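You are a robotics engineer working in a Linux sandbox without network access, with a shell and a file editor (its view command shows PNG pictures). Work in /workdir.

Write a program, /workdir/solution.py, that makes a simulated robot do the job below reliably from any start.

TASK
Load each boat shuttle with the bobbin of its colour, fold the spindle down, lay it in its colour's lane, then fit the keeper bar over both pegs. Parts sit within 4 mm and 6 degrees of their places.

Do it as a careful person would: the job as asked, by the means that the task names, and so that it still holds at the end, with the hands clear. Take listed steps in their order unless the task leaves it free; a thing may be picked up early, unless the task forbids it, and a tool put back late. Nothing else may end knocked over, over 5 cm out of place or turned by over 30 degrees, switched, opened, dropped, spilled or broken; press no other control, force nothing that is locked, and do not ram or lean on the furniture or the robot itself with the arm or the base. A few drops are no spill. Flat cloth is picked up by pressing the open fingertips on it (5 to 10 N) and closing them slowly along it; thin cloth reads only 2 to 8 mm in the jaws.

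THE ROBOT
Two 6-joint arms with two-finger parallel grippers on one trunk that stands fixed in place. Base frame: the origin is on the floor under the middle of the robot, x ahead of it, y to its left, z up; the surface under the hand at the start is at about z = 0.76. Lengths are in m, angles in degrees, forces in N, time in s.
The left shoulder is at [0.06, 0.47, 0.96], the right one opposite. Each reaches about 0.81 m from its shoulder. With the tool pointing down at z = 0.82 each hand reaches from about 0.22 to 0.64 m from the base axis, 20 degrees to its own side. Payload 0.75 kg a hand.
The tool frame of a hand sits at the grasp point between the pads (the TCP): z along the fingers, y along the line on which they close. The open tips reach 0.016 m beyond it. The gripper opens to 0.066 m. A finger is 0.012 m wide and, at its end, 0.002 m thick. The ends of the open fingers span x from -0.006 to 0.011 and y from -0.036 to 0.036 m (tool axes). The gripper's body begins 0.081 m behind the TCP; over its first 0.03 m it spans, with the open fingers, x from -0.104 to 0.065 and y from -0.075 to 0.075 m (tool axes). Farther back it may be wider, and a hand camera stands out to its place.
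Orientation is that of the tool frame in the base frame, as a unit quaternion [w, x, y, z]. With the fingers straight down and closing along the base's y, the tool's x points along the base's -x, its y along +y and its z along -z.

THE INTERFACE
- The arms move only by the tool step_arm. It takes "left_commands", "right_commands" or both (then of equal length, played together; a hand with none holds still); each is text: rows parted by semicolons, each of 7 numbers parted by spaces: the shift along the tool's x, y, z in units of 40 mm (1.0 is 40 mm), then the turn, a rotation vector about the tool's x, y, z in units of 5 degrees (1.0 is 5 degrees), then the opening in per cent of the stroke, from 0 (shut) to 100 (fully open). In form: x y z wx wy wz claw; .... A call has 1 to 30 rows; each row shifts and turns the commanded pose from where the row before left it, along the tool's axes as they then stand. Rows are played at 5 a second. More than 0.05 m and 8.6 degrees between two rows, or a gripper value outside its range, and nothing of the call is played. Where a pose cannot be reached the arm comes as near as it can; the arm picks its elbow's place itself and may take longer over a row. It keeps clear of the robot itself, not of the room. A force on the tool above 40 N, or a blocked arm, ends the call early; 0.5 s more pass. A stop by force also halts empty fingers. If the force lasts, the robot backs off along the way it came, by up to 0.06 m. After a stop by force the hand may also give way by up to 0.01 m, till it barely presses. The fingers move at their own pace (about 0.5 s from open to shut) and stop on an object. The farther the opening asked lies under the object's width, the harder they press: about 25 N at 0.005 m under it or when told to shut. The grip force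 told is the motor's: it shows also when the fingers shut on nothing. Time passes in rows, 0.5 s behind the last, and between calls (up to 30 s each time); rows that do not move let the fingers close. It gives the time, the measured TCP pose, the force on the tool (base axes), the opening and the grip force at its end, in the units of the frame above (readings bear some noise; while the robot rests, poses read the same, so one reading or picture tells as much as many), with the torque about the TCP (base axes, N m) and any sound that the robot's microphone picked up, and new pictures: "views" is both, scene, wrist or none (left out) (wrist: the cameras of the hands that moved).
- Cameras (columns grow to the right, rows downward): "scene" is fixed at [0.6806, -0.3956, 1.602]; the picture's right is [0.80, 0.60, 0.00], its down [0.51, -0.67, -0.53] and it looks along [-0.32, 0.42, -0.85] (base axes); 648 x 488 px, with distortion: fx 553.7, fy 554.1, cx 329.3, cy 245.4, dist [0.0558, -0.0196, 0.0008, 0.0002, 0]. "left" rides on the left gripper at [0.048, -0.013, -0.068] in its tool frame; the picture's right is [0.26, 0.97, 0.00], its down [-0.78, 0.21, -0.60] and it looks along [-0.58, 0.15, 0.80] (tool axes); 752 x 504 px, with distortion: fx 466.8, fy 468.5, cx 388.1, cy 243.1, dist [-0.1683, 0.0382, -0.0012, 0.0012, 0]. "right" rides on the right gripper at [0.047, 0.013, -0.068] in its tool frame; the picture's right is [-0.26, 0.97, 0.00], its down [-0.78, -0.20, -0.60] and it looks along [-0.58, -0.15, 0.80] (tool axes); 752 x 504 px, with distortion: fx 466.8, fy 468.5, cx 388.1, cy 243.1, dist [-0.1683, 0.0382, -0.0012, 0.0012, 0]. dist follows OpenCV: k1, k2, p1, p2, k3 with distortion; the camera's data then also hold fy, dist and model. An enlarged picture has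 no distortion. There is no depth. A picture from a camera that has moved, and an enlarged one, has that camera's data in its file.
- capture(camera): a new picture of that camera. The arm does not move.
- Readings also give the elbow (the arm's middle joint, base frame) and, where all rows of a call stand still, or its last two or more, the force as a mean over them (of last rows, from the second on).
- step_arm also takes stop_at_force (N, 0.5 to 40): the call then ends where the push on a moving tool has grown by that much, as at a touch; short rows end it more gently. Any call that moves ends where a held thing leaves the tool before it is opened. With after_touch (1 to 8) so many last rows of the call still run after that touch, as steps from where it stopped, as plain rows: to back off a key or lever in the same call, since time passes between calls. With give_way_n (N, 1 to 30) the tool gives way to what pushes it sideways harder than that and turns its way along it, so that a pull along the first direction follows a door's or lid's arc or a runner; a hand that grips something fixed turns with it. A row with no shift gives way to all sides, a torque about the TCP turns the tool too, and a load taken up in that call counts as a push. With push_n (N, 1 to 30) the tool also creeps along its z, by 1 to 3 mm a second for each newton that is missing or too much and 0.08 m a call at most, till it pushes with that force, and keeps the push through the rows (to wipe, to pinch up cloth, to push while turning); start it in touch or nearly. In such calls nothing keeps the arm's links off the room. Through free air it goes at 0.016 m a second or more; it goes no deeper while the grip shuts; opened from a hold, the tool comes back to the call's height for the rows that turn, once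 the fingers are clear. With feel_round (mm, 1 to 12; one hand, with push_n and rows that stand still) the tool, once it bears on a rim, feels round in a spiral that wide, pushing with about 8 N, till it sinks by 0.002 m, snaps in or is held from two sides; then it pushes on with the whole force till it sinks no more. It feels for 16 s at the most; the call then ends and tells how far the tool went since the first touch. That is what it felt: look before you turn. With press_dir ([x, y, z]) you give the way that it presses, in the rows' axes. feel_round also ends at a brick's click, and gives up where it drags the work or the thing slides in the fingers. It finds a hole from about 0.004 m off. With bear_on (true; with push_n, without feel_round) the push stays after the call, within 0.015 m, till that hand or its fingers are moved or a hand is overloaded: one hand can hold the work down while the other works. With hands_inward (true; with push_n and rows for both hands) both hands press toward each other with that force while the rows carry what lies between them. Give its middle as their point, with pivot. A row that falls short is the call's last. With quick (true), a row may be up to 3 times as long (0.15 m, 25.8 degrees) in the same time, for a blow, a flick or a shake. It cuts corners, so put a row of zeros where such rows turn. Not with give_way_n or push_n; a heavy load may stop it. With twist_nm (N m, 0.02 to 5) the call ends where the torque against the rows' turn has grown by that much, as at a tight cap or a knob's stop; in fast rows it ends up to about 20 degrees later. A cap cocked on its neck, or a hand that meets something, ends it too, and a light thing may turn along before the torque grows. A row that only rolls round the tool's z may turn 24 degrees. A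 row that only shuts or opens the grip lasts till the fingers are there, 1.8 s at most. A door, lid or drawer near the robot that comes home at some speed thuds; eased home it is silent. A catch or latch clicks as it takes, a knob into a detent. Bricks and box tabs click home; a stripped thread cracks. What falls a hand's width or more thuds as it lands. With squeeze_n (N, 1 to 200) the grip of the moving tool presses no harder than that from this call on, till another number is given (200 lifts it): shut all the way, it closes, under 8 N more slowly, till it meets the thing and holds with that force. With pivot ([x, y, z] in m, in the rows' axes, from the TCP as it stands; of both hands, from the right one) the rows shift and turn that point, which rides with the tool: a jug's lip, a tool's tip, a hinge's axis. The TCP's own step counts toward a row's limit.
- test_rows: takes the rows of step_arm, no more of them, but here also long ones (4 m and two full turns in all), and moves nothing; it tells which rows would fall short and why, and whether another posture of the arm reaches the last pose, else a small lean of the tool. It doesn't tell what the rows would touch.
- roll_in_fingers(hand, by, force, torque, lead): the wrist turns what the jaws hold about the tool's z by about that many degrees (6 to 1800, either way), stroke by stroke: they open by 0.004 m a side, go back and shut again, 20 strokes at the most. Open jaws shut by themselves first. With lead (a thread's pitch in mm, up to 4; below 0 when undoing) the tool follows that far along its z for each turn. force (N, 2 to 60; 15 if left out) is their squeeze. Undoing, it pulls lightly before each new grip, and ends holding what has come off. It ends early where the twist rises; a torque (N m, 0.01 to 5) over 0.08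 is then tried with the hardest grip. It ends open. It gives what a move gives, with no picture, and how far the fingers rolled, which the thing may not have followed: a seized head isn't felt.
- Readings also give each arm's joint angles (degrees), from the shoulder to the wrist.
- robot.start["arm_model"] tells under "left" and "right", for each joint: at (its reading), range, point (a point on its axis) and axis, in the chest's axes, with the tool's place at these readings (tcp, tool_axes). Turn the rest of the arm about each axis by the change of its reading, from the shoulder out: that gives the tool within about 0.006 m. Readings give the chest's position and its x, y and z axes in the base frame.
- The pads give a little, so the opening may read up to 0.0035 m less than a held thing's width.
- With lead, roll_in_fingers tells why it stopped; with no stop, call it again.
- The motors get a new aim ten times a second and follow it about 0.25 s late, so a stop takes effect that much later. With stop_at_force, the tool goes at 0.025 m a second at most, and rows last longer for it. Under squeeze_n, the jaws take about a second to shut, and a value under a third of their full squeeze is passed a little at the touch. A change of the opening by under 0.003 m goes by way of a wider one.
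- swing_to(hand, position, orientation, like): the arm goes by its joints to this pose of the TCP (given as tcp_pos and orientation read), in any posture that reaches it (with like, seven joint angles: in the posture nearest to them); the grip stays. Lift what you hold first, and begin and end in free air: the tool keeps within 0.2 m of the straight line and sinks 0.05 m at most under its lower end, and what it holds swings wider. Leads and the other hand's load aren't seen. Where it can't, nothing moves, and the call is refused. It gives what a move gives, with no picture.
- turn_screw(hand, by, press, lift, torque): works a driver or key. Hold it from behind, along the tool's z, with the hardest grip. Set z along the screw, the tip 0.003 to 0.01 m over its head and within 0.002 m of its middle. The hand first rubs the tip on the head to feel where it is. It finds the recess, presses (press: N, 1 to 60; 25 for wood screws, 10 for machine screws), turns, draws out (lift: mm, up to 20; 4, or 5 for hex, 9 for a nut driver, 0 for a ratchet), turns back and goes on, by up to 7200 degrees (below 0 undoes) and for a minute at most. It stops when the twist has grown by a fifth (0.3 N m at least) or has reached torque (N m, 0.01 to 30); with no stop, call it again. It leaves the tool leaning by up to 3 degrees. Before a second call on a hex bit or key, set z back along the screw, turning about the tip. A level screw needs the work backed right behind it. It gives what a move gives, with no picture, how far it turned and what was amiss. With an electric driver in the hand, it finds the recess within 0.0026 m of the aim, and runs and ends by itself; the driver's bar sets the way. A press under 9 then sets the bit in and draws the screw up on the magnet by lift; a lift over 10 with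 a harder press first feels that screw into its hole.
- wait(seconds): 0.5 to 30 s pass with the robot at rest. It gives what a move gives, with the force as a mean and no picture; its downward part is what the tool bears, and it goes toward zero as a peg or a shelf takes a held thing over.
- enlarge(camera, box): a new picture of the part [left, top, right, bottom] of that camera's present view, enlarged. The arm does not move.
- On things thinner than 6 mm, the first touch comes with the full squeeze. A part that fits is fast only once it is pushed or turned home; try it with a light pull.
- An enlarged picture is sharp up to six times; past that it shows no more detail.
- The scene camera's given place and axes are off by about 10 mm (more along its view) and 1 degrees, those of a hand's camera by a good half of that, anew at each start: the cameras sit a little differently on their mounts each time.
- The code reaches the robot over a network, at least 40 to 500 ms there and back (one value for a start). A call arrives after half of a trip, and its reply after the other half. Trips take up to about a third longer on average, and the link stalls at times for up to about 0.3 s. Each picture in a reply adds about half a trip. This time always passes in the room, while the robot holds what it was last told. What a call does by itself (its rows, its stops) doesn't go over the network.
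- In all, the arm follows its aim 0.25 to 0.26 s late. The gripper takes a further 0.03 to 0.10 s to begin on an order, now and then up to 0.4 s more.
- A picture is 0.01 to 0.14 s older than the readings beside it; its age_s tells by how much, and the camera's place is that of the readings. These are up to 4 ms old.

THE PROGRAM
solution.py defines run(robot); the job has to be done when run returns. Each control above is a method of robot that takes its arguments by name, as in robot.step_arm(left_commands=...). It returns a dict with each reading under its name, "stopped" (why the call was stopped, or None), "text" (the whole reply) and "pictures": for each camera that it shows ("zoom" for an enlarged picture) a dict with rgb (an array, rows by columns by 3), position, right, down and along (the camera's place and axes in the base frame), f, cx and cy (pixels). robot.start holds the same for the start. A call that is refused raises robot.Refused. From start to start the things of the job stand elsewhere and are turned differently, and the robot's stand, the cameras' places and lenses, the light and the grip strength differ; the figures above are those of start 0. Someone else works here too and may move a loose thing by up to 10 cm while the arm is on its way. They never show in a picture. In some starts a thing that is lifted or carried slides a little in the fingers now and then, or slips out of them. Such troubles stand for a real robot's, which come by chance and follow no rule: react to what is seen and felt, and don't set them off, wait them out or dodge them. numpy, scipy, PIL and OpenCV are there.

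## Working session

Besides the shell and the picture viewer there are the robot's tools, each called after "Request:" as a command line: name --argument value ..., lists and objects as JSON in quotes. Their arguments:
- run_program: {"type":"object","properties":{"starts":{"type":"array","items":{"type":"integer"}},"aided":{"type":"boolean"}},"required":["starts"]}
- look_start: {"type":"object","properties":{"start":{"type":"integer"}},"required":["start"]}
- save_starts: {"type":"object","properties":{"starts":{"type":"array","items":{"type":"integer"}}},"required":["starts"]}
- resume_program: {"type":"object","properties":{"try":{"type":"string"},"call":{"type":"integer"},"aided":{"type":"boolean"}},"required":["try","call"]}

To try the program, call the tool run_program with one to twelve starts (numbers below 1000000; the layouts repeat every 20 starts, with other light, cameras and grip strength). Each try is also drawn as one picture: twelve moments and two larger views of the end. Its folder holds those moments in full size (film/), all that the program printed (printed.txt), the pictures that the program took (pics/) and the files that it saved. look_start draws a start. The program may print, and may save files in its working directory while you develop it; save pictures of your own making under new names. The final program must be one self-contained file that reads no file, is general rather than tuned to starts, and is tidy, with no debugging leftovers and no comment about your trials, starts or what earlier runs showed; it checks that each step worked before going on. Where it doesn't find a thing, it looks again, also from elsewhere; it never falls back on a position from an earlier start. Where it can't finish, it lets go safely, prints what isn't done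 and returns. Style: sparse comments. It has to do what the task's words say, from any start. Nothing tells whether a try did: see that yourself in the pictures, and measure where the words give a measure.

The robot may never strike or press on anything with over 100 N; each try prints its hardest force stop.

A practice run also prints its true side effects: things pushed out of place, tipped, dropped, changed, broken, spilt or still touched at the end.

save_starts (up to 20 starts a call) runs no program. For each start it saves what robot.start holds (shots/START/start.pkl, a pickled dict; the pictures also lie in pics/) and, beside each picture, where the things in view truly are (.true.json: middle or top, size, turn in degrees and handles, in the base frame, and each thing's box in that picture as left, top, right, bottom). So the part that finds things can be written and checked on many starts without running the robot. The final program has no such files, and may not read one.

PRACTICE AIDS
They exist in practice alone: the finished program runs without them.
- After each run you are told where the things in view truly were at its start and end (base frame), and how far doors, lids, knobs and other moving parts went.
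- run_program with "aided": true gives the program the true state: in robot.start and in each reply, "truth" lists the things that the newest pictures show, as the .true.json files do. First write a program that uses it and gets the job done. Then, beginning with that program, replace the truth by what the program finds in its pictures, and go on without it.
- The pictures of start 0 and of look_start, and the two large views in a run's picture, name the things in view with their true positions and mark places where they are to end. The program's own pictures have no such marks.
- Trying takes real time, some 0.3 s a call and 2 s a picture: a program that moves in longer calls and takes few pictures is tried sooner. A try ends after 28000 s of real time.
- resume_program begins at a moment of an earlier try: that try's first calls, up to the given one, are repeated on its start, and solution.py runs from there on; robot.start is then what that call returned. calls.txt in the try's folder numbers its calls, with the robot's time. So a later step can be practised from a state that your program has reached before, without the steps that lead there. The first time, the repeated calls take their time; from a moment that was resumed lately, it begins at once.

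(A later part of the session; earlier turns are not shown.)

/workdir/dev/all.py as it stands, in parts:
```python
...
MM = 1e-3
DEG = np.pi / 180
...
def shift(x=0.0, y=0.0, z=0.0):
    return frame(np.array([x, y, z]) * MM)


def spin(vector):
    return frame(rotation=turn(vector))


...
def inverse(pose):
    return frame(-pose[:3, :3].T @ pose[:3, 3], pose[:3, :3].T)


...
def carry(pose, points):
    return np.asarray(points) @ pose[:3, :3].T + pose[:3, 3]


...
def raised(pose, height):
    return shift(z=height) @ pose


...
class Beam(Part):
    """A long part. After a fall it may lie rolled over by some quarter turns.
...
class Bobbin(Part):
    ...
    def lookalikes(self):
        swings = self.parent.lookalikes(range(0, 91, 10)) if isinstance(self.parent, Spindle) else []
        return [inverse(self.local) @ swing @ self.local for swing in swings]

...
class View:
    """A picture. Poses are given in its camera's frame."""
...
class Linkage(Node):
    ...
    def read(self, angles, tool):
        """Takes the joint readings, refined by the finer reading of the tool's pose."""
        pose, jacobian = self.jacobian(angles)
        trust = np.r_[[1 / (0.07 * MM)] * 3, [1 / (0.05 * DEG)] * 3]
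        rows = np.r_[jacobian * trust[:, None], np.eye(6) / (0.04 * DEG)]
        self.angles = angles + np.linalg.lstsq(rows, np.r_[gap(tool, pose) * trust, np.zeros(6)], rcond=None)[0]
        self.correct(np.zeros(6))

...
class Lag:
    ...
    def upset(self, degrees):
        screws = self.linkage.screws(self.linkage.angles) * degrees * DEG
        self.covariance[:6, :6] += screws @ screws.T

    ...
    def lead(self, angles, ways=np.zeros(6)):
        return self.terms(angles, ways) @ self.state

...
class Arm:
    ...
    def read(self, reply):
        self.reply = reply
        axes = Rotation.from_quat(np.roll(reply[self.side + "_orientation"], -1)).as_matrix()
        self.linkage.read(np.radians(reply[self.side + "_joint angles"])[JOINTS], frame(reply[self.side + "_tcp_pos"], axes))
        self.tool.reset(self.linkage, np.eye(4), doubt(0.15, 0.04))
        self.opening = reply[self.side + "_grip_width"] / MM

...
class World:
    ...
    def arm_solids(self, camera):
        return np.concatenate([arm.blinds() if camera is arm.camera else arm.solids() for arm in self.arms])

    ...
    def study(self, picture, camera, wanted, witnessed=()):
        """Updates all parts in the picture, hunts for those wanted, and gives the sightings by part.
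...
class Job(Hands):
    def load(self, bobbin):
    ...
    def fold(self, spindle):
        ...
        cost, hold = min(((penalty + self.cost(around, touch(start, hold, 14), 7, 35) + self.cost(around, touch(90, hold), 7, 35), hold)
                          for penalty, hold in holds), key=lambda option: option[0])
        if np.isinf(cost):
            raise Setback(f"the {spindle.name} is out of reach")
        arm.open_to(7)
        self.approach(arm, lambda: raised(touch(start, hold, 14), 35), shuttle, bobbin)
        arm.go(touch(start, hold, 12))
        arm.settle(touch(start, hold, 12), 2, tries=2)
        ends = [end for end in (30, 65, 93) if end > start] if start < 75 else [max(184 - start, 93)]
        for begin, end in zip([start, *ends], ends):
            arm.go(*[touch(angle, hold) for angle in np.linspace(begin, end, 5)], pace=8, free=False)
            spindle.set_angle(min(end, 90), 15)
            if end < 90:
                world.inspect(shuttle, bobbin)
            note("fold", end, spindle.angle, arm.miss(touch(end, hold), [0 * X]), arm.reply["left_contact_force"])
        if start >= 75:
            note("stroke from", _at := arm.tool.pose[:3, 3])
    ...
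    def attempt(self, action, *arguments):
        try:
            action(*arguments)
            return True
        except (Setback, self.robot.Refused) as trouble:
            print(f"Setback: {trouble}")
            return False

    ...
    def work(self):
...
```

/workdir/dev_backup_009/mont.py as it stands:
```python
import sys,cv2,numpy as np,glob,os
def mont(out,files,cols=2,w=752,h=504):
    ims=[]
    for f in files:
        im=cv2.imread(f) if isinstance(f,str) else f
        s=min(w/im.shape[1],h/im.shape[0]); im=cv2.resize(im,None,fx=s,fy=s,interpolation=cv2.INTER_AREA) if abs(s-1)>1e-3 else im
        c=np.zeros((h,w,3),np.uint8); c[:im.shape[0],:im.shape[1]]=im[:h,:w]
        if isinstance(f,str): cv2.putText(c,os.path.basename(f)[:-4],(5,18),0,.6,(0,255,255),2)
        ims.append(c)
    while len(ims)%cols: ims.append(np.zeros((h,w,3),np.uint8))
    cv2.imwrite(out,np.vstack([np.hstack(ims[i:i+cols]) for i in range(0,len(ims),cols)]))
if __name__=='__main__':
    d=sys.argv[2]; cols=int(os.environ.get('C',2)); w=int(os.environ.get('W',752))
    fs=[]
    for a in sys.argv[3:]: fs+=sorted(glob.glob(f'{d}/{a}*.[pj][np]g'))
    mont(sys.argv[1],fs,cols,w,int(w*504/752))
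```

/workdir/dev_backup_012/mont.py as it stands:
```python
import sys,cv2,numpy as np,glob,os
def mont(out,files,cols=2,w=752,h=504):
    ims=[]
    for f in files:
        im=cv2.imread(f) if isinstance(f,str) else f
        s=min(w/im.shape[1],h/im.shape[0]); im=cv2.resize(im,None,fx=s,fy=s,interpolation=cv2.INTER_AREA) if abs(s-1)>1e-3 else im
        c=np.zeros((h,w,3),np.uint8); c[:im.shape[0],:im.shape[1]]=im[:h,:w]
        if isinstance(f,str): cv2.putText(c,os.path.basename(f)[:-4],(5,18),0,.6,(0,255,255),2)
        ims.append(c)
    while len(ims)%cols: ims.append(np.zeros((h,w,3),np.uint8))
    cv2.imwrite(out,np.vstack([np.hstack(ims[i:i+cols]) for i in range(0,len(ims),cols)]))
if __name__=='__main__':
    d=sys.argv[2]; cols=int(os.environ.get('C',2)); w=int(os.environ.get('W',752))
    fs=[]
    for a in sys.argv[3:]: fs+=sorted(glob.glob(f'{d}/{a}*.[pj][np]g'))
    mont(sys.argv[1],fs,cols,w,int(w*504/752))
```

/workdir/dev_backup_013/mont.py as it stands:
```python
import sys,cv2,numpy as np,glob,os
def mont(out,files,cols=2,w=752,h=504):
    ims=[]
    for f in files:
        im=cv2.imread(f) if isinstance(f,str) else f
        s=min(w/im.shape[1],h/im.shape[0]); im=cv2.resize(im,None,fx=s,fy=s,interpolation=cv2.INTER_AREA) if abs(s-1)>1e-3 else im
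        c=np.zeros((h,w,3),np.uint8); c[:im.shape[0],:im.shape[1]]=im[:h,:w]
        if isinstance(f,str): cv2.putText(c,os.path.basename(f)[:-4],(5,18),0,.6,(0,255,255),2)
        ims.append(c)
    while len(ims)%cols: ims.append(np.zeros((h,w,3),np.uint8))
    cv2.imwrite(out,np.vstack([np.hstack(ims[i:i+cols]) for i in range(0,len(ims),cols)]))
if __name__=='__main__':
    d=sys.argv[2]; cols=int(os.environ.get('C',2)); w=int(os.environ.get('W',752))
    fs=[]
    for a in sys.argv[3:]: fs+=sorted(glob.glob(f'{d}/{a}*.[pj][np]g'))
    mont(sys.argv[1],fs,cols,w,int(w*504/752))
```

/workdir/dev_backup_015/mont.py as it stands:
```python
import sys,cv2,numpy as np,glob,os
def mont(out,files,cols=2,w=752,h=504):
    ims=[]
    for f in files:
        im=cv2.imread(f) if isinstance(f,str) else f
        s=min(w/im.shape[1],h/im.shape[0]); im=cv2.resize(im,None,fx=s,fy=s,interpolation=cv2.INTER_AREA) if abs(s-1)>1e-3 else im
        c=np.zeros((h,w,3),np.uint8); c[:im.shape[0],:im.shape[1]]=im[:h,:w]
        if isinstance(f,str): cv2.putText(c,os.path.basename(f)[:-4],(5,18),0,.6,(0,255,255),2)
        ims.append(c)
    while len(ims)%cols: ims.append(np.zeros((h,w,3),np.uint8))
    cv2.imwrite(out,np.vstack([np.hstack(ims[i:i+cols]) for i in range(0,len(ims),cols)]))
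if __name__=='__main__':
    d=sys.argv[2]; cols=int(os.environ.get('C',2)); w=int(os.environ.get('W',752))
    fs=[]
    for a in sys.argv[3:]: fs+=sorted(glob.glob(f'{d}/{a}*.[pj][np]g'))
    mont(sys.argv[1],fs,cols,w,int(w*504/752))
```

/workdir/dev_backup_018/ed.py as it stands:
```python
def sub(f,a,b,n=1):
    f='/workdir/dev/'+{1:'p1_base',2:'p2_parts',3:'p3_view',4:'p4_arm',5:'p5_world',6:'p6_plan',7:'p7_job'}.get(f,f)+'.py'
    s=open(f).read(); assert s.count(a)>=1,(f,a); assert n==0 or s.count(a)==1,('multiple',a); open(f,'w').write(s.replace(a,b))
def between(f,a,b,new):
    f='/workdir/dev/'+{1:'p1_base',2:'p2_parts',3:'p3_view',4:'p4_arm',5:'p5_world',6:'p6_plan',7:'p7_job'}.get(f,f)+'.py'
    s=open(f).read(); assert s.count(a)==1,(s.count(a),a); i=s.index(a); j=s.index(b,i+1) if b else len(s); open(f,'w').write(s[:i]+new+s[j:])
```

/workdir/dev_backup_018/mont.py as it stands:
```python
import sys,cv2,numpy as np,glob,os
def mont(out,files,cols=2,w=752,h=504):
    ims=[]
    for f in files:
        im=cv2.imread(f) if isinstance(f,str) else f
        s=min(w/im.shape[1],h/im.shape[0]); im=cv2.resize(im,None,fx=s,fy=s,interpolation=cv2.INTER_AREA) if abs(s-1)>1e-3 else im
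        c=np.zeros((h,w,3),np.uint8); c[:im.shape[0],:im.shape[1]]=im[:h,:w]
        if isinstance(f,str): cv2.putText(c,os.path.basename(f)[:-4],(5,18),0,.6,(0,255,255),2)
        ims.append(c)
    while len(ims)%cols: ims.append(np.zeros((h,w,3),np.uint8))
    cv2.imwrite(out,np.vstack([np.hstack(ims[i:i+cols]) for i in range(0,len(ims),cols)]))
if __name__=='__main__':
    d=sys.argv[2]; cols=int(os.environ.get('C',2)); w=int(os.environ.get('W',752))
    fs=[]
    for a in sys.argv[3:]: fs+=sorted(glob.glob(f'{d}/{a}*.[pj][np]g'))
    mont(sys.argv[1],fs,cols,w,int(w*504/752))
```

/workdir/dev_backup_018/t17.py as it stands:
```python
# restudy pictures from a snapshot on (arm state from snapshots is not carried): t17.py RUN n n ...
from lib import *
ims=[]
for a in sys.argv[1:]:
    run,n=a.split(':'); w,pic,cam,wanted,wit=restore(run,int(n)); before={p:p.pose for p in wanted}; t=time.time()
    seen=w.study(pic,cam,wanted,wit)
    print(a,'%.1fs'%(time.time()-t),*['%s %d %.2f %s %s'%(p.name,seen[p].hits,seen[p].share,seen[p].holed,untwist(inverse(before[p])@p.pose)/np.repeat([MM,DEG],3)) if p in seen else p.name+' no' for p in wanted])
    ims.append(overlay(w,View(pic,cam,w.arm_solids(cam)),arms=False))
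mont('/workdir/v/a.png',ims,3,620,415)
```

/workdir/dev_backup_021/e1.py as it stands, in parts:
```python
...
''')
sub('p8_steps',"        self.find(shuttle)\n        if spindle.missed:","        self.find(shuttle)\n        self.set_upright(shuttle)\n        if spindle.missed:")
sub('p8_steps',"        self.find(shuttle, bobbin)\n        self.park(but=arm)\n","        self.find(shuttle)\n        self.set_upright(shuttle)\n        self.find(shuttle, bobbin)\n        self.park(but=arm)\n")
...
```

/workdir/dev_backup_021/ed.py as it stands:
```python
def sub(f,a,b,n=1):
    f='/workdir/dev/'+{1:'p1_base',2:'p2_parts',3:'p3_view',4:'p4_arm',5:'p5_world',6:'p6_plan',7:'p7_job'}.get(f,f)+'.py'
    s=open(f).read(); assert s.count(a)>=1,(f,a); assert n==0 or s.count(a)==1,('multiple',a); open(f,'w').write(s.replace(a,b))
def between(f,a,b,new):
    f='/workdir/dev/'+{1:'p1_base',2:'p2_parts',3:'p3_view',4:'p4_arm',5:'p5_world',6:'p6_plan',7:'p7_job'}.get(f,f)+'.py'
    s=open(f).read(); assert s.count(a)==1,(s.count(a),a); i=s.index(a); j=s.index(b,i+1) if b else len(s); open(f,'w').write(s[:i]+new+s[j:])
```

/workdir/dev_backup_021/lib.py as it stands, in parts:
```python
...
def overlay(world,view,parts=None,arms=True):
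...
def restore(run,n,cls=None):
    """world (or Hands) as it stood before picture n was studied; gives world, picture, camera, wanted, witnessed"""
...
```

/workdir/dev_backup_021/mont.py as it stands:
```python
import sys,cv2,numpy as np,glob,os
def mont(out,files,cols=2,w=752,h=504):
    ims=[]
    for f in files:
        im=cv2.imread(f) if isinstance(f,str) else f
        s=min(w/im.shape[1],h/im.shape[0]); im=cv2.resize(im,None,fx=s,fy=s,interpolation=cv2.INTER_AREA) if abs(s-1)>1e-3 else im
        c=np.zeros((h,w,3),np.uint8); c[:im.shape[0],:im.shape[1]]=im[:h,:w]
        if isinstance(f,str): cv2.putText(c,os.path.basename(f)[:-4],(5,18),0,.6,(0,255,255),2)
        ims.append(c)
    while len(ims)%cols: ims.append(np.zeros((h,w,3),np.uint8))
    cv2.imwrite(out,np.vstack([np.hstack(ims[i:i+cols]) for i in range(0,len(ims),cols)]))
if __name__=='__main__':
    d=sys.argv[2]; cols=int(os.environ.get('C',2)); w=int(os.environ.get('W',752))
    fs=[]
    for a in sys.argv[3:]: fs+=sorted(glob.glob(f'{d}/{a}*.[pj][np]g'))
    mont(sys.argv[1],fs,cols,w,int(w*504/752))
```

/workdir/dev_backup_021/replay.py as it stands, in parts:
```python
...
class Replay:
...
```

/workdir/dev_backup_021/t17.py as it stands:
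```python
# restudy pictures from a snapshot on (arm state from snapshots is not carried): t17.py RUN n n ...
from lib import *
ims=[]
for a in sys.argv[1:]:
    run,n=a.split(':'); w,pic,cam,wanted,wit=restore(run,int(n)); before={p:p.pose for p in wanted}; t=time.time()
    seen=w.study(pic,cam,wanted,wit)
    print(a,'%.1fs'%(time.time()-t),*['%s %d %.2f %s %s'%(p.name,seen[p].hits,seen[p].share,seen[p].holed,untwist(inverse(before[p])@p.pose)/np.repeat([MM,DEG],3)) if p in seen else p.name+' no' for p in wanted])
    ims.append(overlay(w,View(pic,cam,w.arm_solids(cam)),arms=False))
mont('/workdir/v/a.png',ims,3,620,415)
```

```bash
cd /workdir/dev && cp -r /workdir/dev /workdir/dev_backup_023 && cat > /tmp/e2.py <<'E'
import sys; sys.path.insert(0,'.')
from ed import *
sub(2,'''        return [inverse(self.local) @ swing @ self.local for swing in swings]''','''        return [inverse(self.local) @ swing @ self.local @ shift(z=slide) for swing in swings for slide in (0, 7, 14)]''')
sub('p8_steps','''[max(184 - start, 93)]''','''[min(start + 6, 93.5)]''')
E
python3 /tmp/e2.py; python3 t17.py 023_start98:205 023_start98:179 023_start98:178 023_start98:206
cat > t24.py <<'E'
# hunts for lost beams with extra leaning rests: t24.py RUN:n:part ...
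from lib import *
ims=[]
base=Beam.rests
lean=property(lambda s: base.fget(s)+[raised(spin(np.array([r,p,0])*DEG)@s.lying,20) for r in (-30,30) for p in (-12,12) if s.losses])
for a in sys.argv[1:]:
  run,n,what=a.split(':')
  for name,r in (('old',base),('new',lean)):
    Beam.rests=r
    w,pic,cam,wanted,wit=restore(run,int(n)); p=[q for q in w.parts if q.name.replace(' ','')==what][0]; p.placed=False; t=time.time()
    seen=w.study(pic,cam,[p],{})
    T=p.pose
    print(a,name,'%.1fs'%(time.time()-t),('q%d %d %.2f'%(p.quarter,seen[p].hits,seen[p].share),carry(T,(0,0,.013))/MM,'yaw %.0f pitch %.0f roll %.0f'%tuple(Rotation.from_matrix(T[:3,:3]).as_euler('ZYX',degrees=True))) if p in seen else 'no')
    if name=='new': ims.append(overlay(w,View(pic,cam,w.arm_solids(cam)),arms=False))
mont('/workdir/v/a.png',ims,3,620,415)
E
python3 t24.py 023_start110:255:yellowshuttle 023_start110:269:yellowshuttle 023_start110:301:yellowshuttle 023_start110:296:yellowshuttle 023_start110:298:yellowshuttle 023_start110:291:yellowshuttle
```

```text
023_start98:205 0.7s rack 208 0.95 False [0.01 0.01 0.   0.   0.   0.  ] teal shuttle 88 1.00 False [ 0.12  0.04  0.06 -0.16  0.1   0.  ] teal bobbin no
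023_start98:179 1.0s rack 322 0.96 False [ 0.77 -0.04  0.   -0.    0.   -0.01] teal shuttle 113 0.89 False [ 0.68 -0.28 -1.14 -1.08 -0.2   0.25]
023_start98:178 2.2s rack 322 0.81 False [ 0.05  0.25  0.01  0.01 -0.   -0.01] yellow shuttle 125 0.99 False [ 0.29 -0.06  0.01  0.   -0.01 -0.01] teal shuttle 114 0.90 False [ -4.96 -42.39 -45.59  -0.37  -0.52  -0.34] purple shuttle 125 0.99 False [-0.27  0.09  0.01 -0.    0.01 -0.01] yellow bobbin 36 0.97 False [-0.03 -0.02  0.27  0.01 -0.05  0.  ] teal bobbin 61 0.82 False [ 41.73 -42.01   1.39   0.26 -11.52  -0.39] purple bobbin 40 0.93 False [-0.05  0.08 -0.29  0.01 -0.02 -0.  ] bar 121 0.97 True [-0.21 -0.01  0.03  0.    0.   -0.01]
023_start98:206 0.9s teal bobbin 37 0.79 False [ -3.87   0.14  10.21  -0.09 -11.45   0.09]
023_start110:255:yellowshuttle old 5.5s ('q0 71 0.64', array([498.8 , 287.56, 776.49]), 'yaw 28 pitch 2 roll 1')
023_start110:255:yellowshuttle new 12.2s ('q0 72 0.64', array([497.61, 289.37, 773.59]), 'yaw 27 pitch 2 roll -5')
023_start110:269:yellowshuttle old 2.8s no
023_start110:269:yellowshuttle new 5.1s no
023_start110:301:yellowshuttle old 5.4s ('q0 69 0.75', array([495.17, 299.81, 764.78]), 'yaw 28 pitch -2 roll -8')
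023_start110:301:yellowshuttle new 12.3s ('q0 69 0.75', array([495.23, 299.74, 764.89]), 'yaw 28 pitch -2 roll -8')
023_start110:296:yellowshuttle old 4.5s no
023_start110:296:yellowshuttle new 11.7s no
023_start110:298:yellowshuttle old 4.8s no
023_start110:298:yellowshuttle new 12.1s ('q2 33 0.63', array([569.54, 434.45, 794.97]), 'yaw -26 pitch -12 roll 177')
023_start110:291:yellowshuttle old 4.6s no
023_start110:291:yellowshuttle new 10.6s no
```

View /workdir/v/a.png

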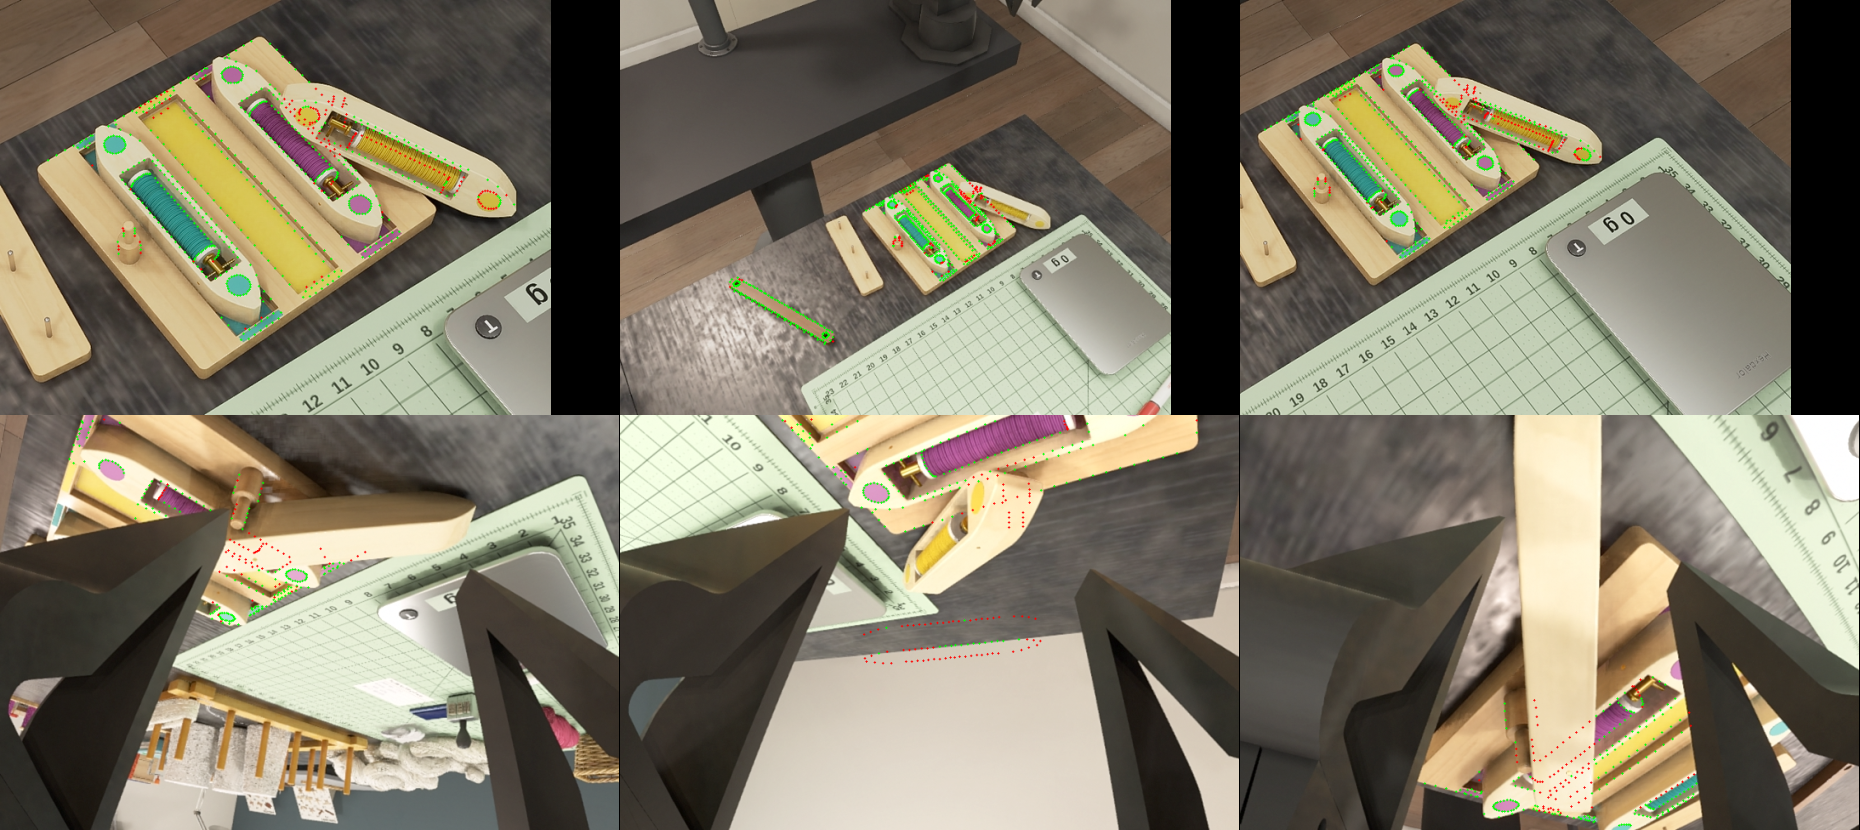

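```bash
cd /workdir && cat dev/replay.py | head -40; sed -n 174,180p runs/023_start98/calls.txt | cut -c1-120
cat > dev/resume.py <<'E'

# ================= dev only: goes on from a snapshot of an earlier try
import sys; sys.path.insert(0, '/workdir/dev')
RUN, N = '023_start98', 178
def _run(robot):
    from replay import Replay
    h = Job(Replay(RUN)); w = h.world; s = pickle.load(open(f'/workdir/runs/{RUN}/snaps.pkl', 'rb'))[N]; nodes = w.belief.nodes
    w.belief.covariance = s['cov'].copy()
    for node, (d, p) in zip(nodes, s['nodes']): vars(node).update(d); node.parent = None if p is None else nodes[p]
    w.fixtures, w.bench, w.upset = s['fixtures'], s['bench'], s['upset']; w.tans = dict(zip(w.tans, s['tans']))
    h.robot = w.robot = robot
    for a in w.arms: a.robot = robot; a.read(robot.start); a.aim = a.angles + a.lag.lead(a.angles); a.lag.upset(1)
    h.calibrated = list(w.arms); h.attempt(h.recover); survey = h.survey
    def first(): h.survey = survey
    h.survey = first; h.work()
E
./mk.sh dev/resume.py
```

```text
"""replay a recorded run through the current code (valid while the call sequence is the same)"""
import sys,os,pickle,json,glob,cv2,numpy as np
os.environ.setdefault('OMP_NUM_THREADS','1')
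import functools
@functools.lru_cache(None)
def index(run):
    rec=pickle.load(open(f'/workdir/runs/{run}/rec.pkl','rb')); fs=sorted(glob.glob(f'/workdir/runs/{run}/pics/*.png'),key=lambda f:int(os.path.basename(f).split('_')[0]))
    fs=[f for f in fs if not os.path.basename(f).startswith('000_')]
    ns=[n for n,(name,kw,r) in enumerate(rec) if name in('capture','enlarge') or kw.get('views') in('wrist','scene')]
    return dict(zip(ns,fs))
def pictures(run,n):
    out={}
    for f in [index(run)[n]] if n in index(run) else []:
        k=os.path.basename(f)[:-4].split('_')[1]; j=json.load(open(f[:-4]+'.json'))
        j={a:np.array(b) if isinstance(b,list) else b for a,b in j.items()}; j['rgb']=cv2.imread(f)[:,:,::-1].copy(); out[k]=j
    return out
class Replay:
    class Refused(Exception): pass
    class End(BaseException): pass
    def __init__(s,run,upto=10**9):
        s.run=run; s.rec=pickle.load(open(f'/workdir/runs/{run}/rec.pkl','rb')); s.start=s.rec[0][2]; s.n=0; s.upto=upto
    def __getattr__(s,name):
        def call(**kw):
            s.n+=1
            if s.n>=len(s.rec) or s.n>s.upto: raise s.End('end')
            if s.rec[s.n][0]!=name or s.rec[s.n][1].get('views')!=kw.get('views'): raise s.End(f'diverged at {s.n}')
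            return dict(s.rec[s.n][2],pictures=pictures(s.run,s.n))
        return call
def program(run=None):
    g={'__name__':'sol'}; f=f'/workdir/runs/{run}/solution.py' if run else '/workdir/solution.py'
    os.makedirs('/workdir/tmp',exist_ok=True); os.chdir('/workdir/tmp'); exec(compile(open(f).read(),f,'exec'),g); return g
174 274.5 s enlarge
175 276.2 s step_arm
176 279.9 s step_arm
177 283.3 s step_arm
178 283.4 s capture
179 285.7 s enlarge
180 291.4 s step_arm
2003 solution.py
```

Request:
resume_program --try "023_start98" --call 177 --aided true

```text
start 98: the program ran to its end; ended at 809 s after 208 calls; force stops 0; side effects: none; picture: runs/024_start98/film.png
truly, at the start (base frame, m): shuttle rack middle [0.399, 0.17, 0.789], turned -97.0 degrees; purple boat shuttle middle [0.413, 0.405, 0.773], turned -177.0 degrees; purple weft bobbin middle [0.471, -0.019, 0.814], turned -98.0 degrees; yellow boat shuttle middle [0.457, 0.473, 0.773], turned -3.0 degrees; yellow weft bobbin middle [0.352, -0.002, 0.814], turned -98.0 degrees; teal boat shuttle middle [0.382, 0.335, 0.773], turned 178.0 degrees; teal weft bobbin middle [0.412, -0.01, 0.814], turned -98.0 degrees; keeper bar middle [0.412, -0.115, 0.767], turned -25.0 degrees; peg board middle [0.412, -0.01, 0.778], turned -98.0 degrees; teal shuttle spindle middle [0.434, 0.333, 0.805], turned to 90.0 degrees (shut 0.0, open 90.0); purple shuttle spindle middle [0.465, 0.408, 0.805], turned to 90.0 degrees (shut 0.0, open 90.0); yarn scale tare button middle [0.594, 0.255, 0.781], slid to -0.0 (shut 0.0, open 0.002); yellow shuttle spindle middle [0.405, 0.476, 0.805], turned to 90.0 degrees (shut 0.0, open 90.0); yarn scale middle [0.68, 0.31, 0.771], turned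 -90.0 degrees
truly, at the end (base frame, m): shuttle rack middle [0.399, 0.17, 0.789], turned -97.0 degrees; purple boat shuttle middle [0.405, 0.226, 0.783], turned 173.0 degrees; purple weft bobbin middle [0.403, 0.226, 0.785], turned -97.0 degrees; yellow boat shuttle middle [0.4, 0.17, 0.783], turned -6.0 degrees; yellow weft bobbin middle [0.402, 0.17, 0.785], turned 84.0 degrees; teal boat shuttle middle [0.381, 0.385, 0.778], turned 31.0 degrees; teal weft bobbin middle [0.382, 0.388, 0.777], turned 121.0 degrees; keeper bar middle [0.412, -0.115, 0.767], turned -25.0 degrees; purple shuttle spindle middle [0.428, 0.223, 0.786], turned to -0.0 degrees (shut 0.0, open 90.0); yellow shuttle spindle middle [0.377, 0.173, 0.786], turned to -0.0 degrees (shut 0.0, open 90.0); yarn scale tare button middle [0.594, 0.255, 0.781], slid to -0.0 (shut 0.0, open 0.002); yarn scale middle [0.68, 0.31, 0.771], turned -90.0 degrees; taut yarn hank middle [0.626, -0.5, 0.813], turned -90.0 degrees
truly, parts that move: teal shuttle spindle turns from 0 (shut) to 90 (open) degrees: 90 at the start, -0 to 90 on the way, 0 at the end; purple shuttle spindle turns from 0 (shut) to 90 (open) degrees: 90 at the start, -0 to 90 on the way, -0 at the end; yarn scale tare button slides from 0 (shut) to 2 (open) mm: -0 at the start, -0 to -0 on the way, -0 at the end; yellow shuttle spindle turns from 0 (shut) to 90 (open) degrees: 90 at the start, -0 to 90 on the way, -0 at the end
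Setback: the teal shuttle lies overturned
Setback: the teal shuttle is not where it was
Not done: turn the teal shuttle upright; fit the keeper bar
```

```bash
cd /workdir && grep -v -E 'settle' runs/024_start98/log.txt | cut -c1-170 | head -75; grep -E 'SETB|OVERT|turn_up| lay |pick|set_down' runs/024_start98/log.txt | tail -40 | cut -c1-100
```

```text
  0     0 recover
  1     0   pic scene ra[303/397 x6 0.9mm 0.1d] yesh[126/126 x22 1.4mm 0.8d] push[125/126 x11 1.0mm 0.5d] yebo[33/35 x5 0.8mm 0.2d] pubo[39/42 x4 0.6mm 0.0d] ba[121/125 x
  1     0 lay teal shuttle
  2     0   pic scene ra[313/397 x1 0.5mm 0.1d]
  3     0   pic scene  hid:tesh
  4     0   pic scene  MISS:tesh
  5     0   pic scene yesh[83/83 x0!69 1.0mm 0.9d] MISS:tesh
  6     0   pic scene  MISS:tesh
  7     0   pic scene  MISS:tesh
  8     0 OVERTURNED teal shuttle 1
  8     0   pic scene tesh[44/70 x1NEW 10.6mm 4.7d]
  8     0 SETBACK lay the teal shuttle lies overturned
  8     0 recover
  9     0   pic scene ra[299/339 x5 0.8mm 0.1d] yesh[126/126 x2 0.7mm 0.1d] tesh[67/77 x24!81!35 95.9mm 4.5d] push[125/126 x7 0.9mm 0.4d] yebo[34/35 x1 0.3mm 0.2d] pubo[3
  9     0 turn_up teal shuttle
 11   320   pic left  hid:tesh
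 13   331 OVERTURNED teal shuttle 1
 13   331   pic left tesh[56/62 x0NEW 2.3mm 4.3d]
 14   331   pic scene  MISS:tesh
 16   344   pic scene tesh[47/78 x30 1.3mm 3.4d]
 16   344 pick left teal shuttle rack
 19   356   pic scene  MISS:tesh
 20   362   pic left  MISS:tesh
 20   362 SETBACK pick the teal shuttle is not where it was
 20   362 recover
 24   376   pic scene ra[289/330 x4 0.7mm 0.1d] yesh[125/126 x1 0.5mm 0.1d] push[125/126 x6 0.8mm 0.4d] yebo[34/35 x1 0.4mm 0.2d] pubo[39/42 x1 0.3mm 0.1d] ba[121/125 x1 
 24   376 turn_up teal shuttle
 26   383 OVERTURNED teal shuttle 2
 26   383   pic left tesh[52/53 x2NEW 0.8mm 12.4d]
 27   383   pic scene tesh[52/67 x2 3.8mm 0.6d]
 28   400 pick left teal shuttle rack
 30   405   pic scene tesh[49/66 x1 3.4mm 0.3d]
 31   410   pic left tesh[37/38 x16 2.0mm 1.2d]
 33   413   pic left tesh[36/41 x3 0.6mm 0.3d]
 34   415   grip (0,) -> 34.9 26.3 tilt 12 q [36. 30. 99. 17. 45. 11.]
 36   417   pic left tesh[30/32 x1 0.2mm 0.9d]
 36   417 set_down left teal shuttle
 38   424   pic scene tesh[51/60 x7!168 6.2mm 7.3d]
 39   425   pic left  hid:tesh
 42   430   grip (45,) -> 45.0 0.1 tilt 6 q [ 19.  22. 117.   9.  44.  15.]
 45   434   pic scene  hid:tesh
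 46   434 OVERTURNED teal shuttle 2
 46   434   pic scene tesh[75/76 x19NEW 11.9mm 2.1d]
 46   434 lay purple shuttle
 47   434   pic scene ra[382/397 x1 0.4mm 0.1d]
 48   434   pic scene push[126/126 x6 0.4mm 0.2d]
 48   434 pick left purple shuttle rack
 50   447   pic scene push[124/124 x4 0.3mm 0.2d]
 51   449   pic left push[75/78 x3 0.3mm 0.2d]
 53   452   pic left push[87/88 x3 0.6mm 0.2d]
 55   454   grip (0,) -> 35.1 26.6 tilt 0 q [  9.  25. 113.   2.  42.   7.]
 57   456   pic left push[78/86 x3 1.5mm 1.1d]
 59   461   pic scene ra[309/320 x1 0.3mm 0.1d] push[56/58 x0!43 1.3mm 2.2d]
 60   463   pic left ra[39/43 x4 0.4mm 0.2d] push[77/84 x1 0.7mm 1.0d]
 62   465   pic scene ra[281/289 x0 0.3mm 0.1d] push[37/37 x6 2.0mm 1.7d]
 63   466   pic left push[70/82 x1 0.3mm 0.5d] hid:ra
 65   469 stage (-2.5, 7) [-2.71 -2.96  6.95 -9.19  1.19  0.02] [-5.6, 3.8, 1.0]
 66   470 stage (2, 7) [ 0.47 -0.23  6.27 -9.36  1.06  0.16] [4.9, -2.1, -2.1]
 67   472 stage (2, 3, 0.3) [ 1.17 -0.43  0.49 -2.96  0.28  0.01] [7.5, -4.3, -1.7]
 68   474 stage (0.5, -0.5, 0) [ 0.46 -0.47 -0.45 -0.21 -0.04 -0.21] [4.5, -3.9, 2.3]
 69   474   pic scene ra[266/275 x0 0.3mm 0.1d] push[53/56 x8 1.5mm 1.0d]
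 69   474 held [ 0.67 -0.29 -0.46 -0.07  0.08 -0.19]
 70   476   grip (45,) -> 45.3 0.1 tilt 4 q [33. 33. 94.  4. 55. 22.]
 72   478   pic left ra[55/59 x2 0.2mm 0.2d] push[76/77 x1 0.7mm 0.7d]
 73   478   pic scene ra[289/306 x1 0.4mm 0.1d] push[97/99 x4 1.3mm 0.6d] pubo[36/43 x1 0.3mm 0.2d]
 73   478 laid [ 0.64  0.28 -0.18  0.7   0.12 -0.16] 0.010336006891915162
 73   478 lay yellow shuttle
 74   478   pic scene ra[288/305 x0 0.4mm 0.1d]
 75   478   pic scene yesh[125/126 x2 0.3mm 0.1d]
 75   478 pick left yellow shuttle rack
 77   485   pic scene yesh[123/126 x2 0.3mm 0.1d]
 78   486   pic left yesh[95/99 x2 0.4mm 0.1d] rej:yebo[49/49!48]
 80   489   pic left yesh[98/107 x1 0.2mm 0.0d] rej:yebo[65/68!59]
 81   492   grip (0,) -> 35.4 25.8 tilt 1 q [ -1.  26. 110.   3.  43.  -8.]
 83   494   pic left yesh[94/103 x0 0.7mm 0.4d] rej:yebo[56/62!36]
  1     0 lay teal shuttle
  8     0 OVERTURNED teal shuttle 1
  8     0 SETBACK lay the teal shuttle lies overturned
  9     0 turn_up teal shuttle
 13   331 OVERTURNED teal shuttle 1
 16   344 pick left teal shuttle rack
 20   362 SETBACK pick the teal shuttle is not where it was
 24   376 turn_up teal shuttle
 26   383 OVERTURNED teal shuttle 2
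 28   400 pick left teal shuttle rack
 36   417 set_down left teal shuttle
 46   434 OVERTURNED teal shuttle 2
 46   434 lay purple shuttle
 48   434 pick left purple shuttle rack
 73   478 lay yellow shuttle
 75   478 pick left yellow shuttle rack
 99   521 turn_up teal shuttle
100   521 OVERTURNED teal shuttle 2
100   521 pick left teal shuttle rack
108   544 set_down left teal shuttle
119   566 OVERTURNED teal shuttle 1
119   566 turn_up teal shuttle
121   581 OVERTURNED teal shuttle 1
122   581 OVERTURNED teal shuttle 1
122   581 pick left teal shuttle rack
131   611 set_down left teal shuttle
142   636 OVERTURNED teal shuttle 2
142   636 turn_up teal shuttle
143   636 pick left teal shuttle rack
151   666 set_down left teal shuttle
162   690 OVERTURNED teal shuttle 1
162   690 turn_up teal shuttle
164   708 OVERTURNED teal shuttle 2
165   708 OVERTURNED teal shuttle 1
165   708 pick left teal shuttle rack
174   737 set_down left teal shuttle
187   771 OVERTURNED teal shuttle 1
```

```bash
cd /workdir && sed -n '/^ *99 /,$p' runs/024_start98/log.txt | grep -v -E 'settle' | cut -c1-130 | head -75; C=3 W=620 python3 dev/mont.py v/a.png runs/024_start98/ov 119 121 122 162 164 165
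```

```text
 99   521   pic scene ra[215/232 x1 0.3mm 0.1d] yesh[103/103 x3 1.1mm 0.4d] yebo[38/42 x20 0.7mm 0.6d]
 99   521 laid [ 1.39  0.24 -0.14 -0.59 -0.1   0.1 ] 1.0738406068549118
 99   521 turn_up teal shuttle
100   521 OVERTURNED teal shuttle 2
100   521   pic scene tesh[47/48 x19NEW!43!40!32 13.8mm 2.2d]
100   521 pick left teal shuttle rack
102   535   pic scene tesh[75/76 x2 4.0mm 0.4d]
103   538   pic left tesh[35/40 x18!74 17.1mm 1.6d]W
105   540   pic left tesh[40/41 x5 1.4mm 0.3d]
106   542   grip (0,) -> 35.3 26.0 tilt 2 q [ 22.  20. 120.   1.  39.  23.]
108   544   pic left tesh[36/38 x2 1.9mm 0.6d]
108   544 set_down left teal shuttle
110   554   pic scene tesh[134/166 x6 2.5mm 0.9d]
111   555   pic left tesh[35/37 x5 1.3mm 0.2d]
114   559   grip (45,) -> 45.4 0.2 tilt 54 q [-18.  25. 145.  97.  51. -81.]
118   566   pic scene  hid:tesh
119   566 OVERTURNED teal shuttle 1
119   566   pic scene tesh[153/178 x7NEW 5.1mm 2.2d] rej:tebo[43/49!223]
119   566 turn_up teal shuttle
121   581 OVERTURNED teal shuttle 1
121   581   pic left tesh[71/72 x17NEW 4.9mm 1.6d]
122   581 OVERTURNED teal shuttle 1
122   581   pic scene tesh[70/78 x21NEW!213!145!64 7.5mm 8.2d]
122   581 pick left teal shuttle rack
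124   602   pic scene tesh[70/78 x0 1.4mm 0.1d]
125   604   pic left tesh[34/37 x15 5.5mm 1.3d]
127   606   pic left tesh[55/58 x8 2.3mm 0.4d]
129   609   grip (0,) -> 25.2 26.2 tilt 13 q [ 12.  20. 119.   3.  52.  39.]
131   611   pic left tesh[37/40 x2 1.0mm 1.0d]
131   611 set_down left teal shuttle
133   621   pic scene  MISS:tesh
134   623   pic left tesh[38/43 x4!156 3.6mm 3.5d]
137   629   grip (35,) -> 35.3 0.1 tilt 47 q [ 41.  22. 136. -79.  46.  52.]
141   636   pic scene  hid:tesh
142   636 OVERTURNED teal shuttle 2
142   636   pic scene tesh[78/78 x4NEW 4.2mm 0.9d]
142   636 turn_up teal shuttle
143   636   pic scene tesh[73/78 x3 1.6mm 0.3d]
143   636 pick left teal shuttle rack
145   656   pic scene tesh[72/77 x1 1.4mm 0.2d]
146   659   pic left tesh[38/38 x7 1.9mm 0.2d]
148   662   pic left tesh[36/41 x2 1.4mm 0.1d]
149   664   grip (0,) -> 35.2 25.5 tilt 1 q [ 15.  18. 123.   3.  38. -51.]
151   666   pic left tesh[30/33 x1 1.1mm 0.8d]
151   666 set_down left teal shuttle
153   677   pic scene tesh[126/174 x4 1.0mm 1.0d]
154   679   pic left tesh[31/33 x6 0.6mm 0.6d]
157   684   grip (45,) -> 45.5 0.2 tilt 55 q [-19.  26. 145.  97.  53. -82.]
161   690   pic scene  hid:tesh
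162   690 OVERTURNED teal shuttle 1
162   690   pic scene tesh[146/178 x28NEW 12.5mm 4.2d] rej:tebo[41/45!89]
162   690 turn_up teal shuttle
164   708 OVERTURNED teal shuttle 2
164   708   pic left tesh[45/72 x18NEW!194!131!57 4.2mm 7.7d]
165   708 OVERTURNED teal shuttle 1
165   708   pic scene tesh[55/63 x21NEW!206!141!63 7.4mm 8.1d]
165   708 pick left teal shuttle rack
167   728   pic scene tesh[70/78 x0 2.1mm 0.2d]
168   730   pic left tesh[43/44 x21 4.7mm 1.4d]
170   732   pic left tesh[38/41 x4 1.1mm 0.3d]
172   734   grip (0,) -> 25.2 26.1 tilt 8 q [ 20.  14. 129.  -6.  42.  53.]
174   737   pic left tesh[36/43 x2 1.0mm 0.8d]
174   737 set_down left teal shuttle
177   752   pic scene  MISS:tesh
178   754   pic left tesh[37/40 x6!103 9.7mm 4.7d] rej:yesh[41/53!47]
181   760   grip (35,) -> 35.0 0.2 tilt 42 q [-16.  19. 138.  81.  41. 120.]
186   771   pic scene  hid:tesh
187   771 OVERTURNED teal shuttle 1
187   771   pic scene tesh[78/78 x16NEW 7.7mm 1.8d]
187   771 survey
188   771   pic scene ra[218/241 x4 0.6mm 0.1d] yesh[127/127 x3 0.8mm 0.5d] tesh[78/78 x1 1.2mm 0.3d] push[126/126 x3 0.7mm 0.5d] 
189   771   pic scene ra[226/240 x1 0.6mm 0.1d] yesh[127/127 x1 0.2mm 0.4d] tesh[78/78 x3 2.2mm 0.3d] push[126/126 x0 0.1mm 0.2d]
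190   771   pic scene ra[228/240 x1 0.4mm 0.1d] yebo[38/43 x5 0.5mm 0.1d] pubo[45/55 x0 0.1mm 0.1d] ba[126/126 x2 0.3mm 0.2d] MISS
191   771   pic scene  MISS:tebo
192   771   pic scene  MISS:tebo
```

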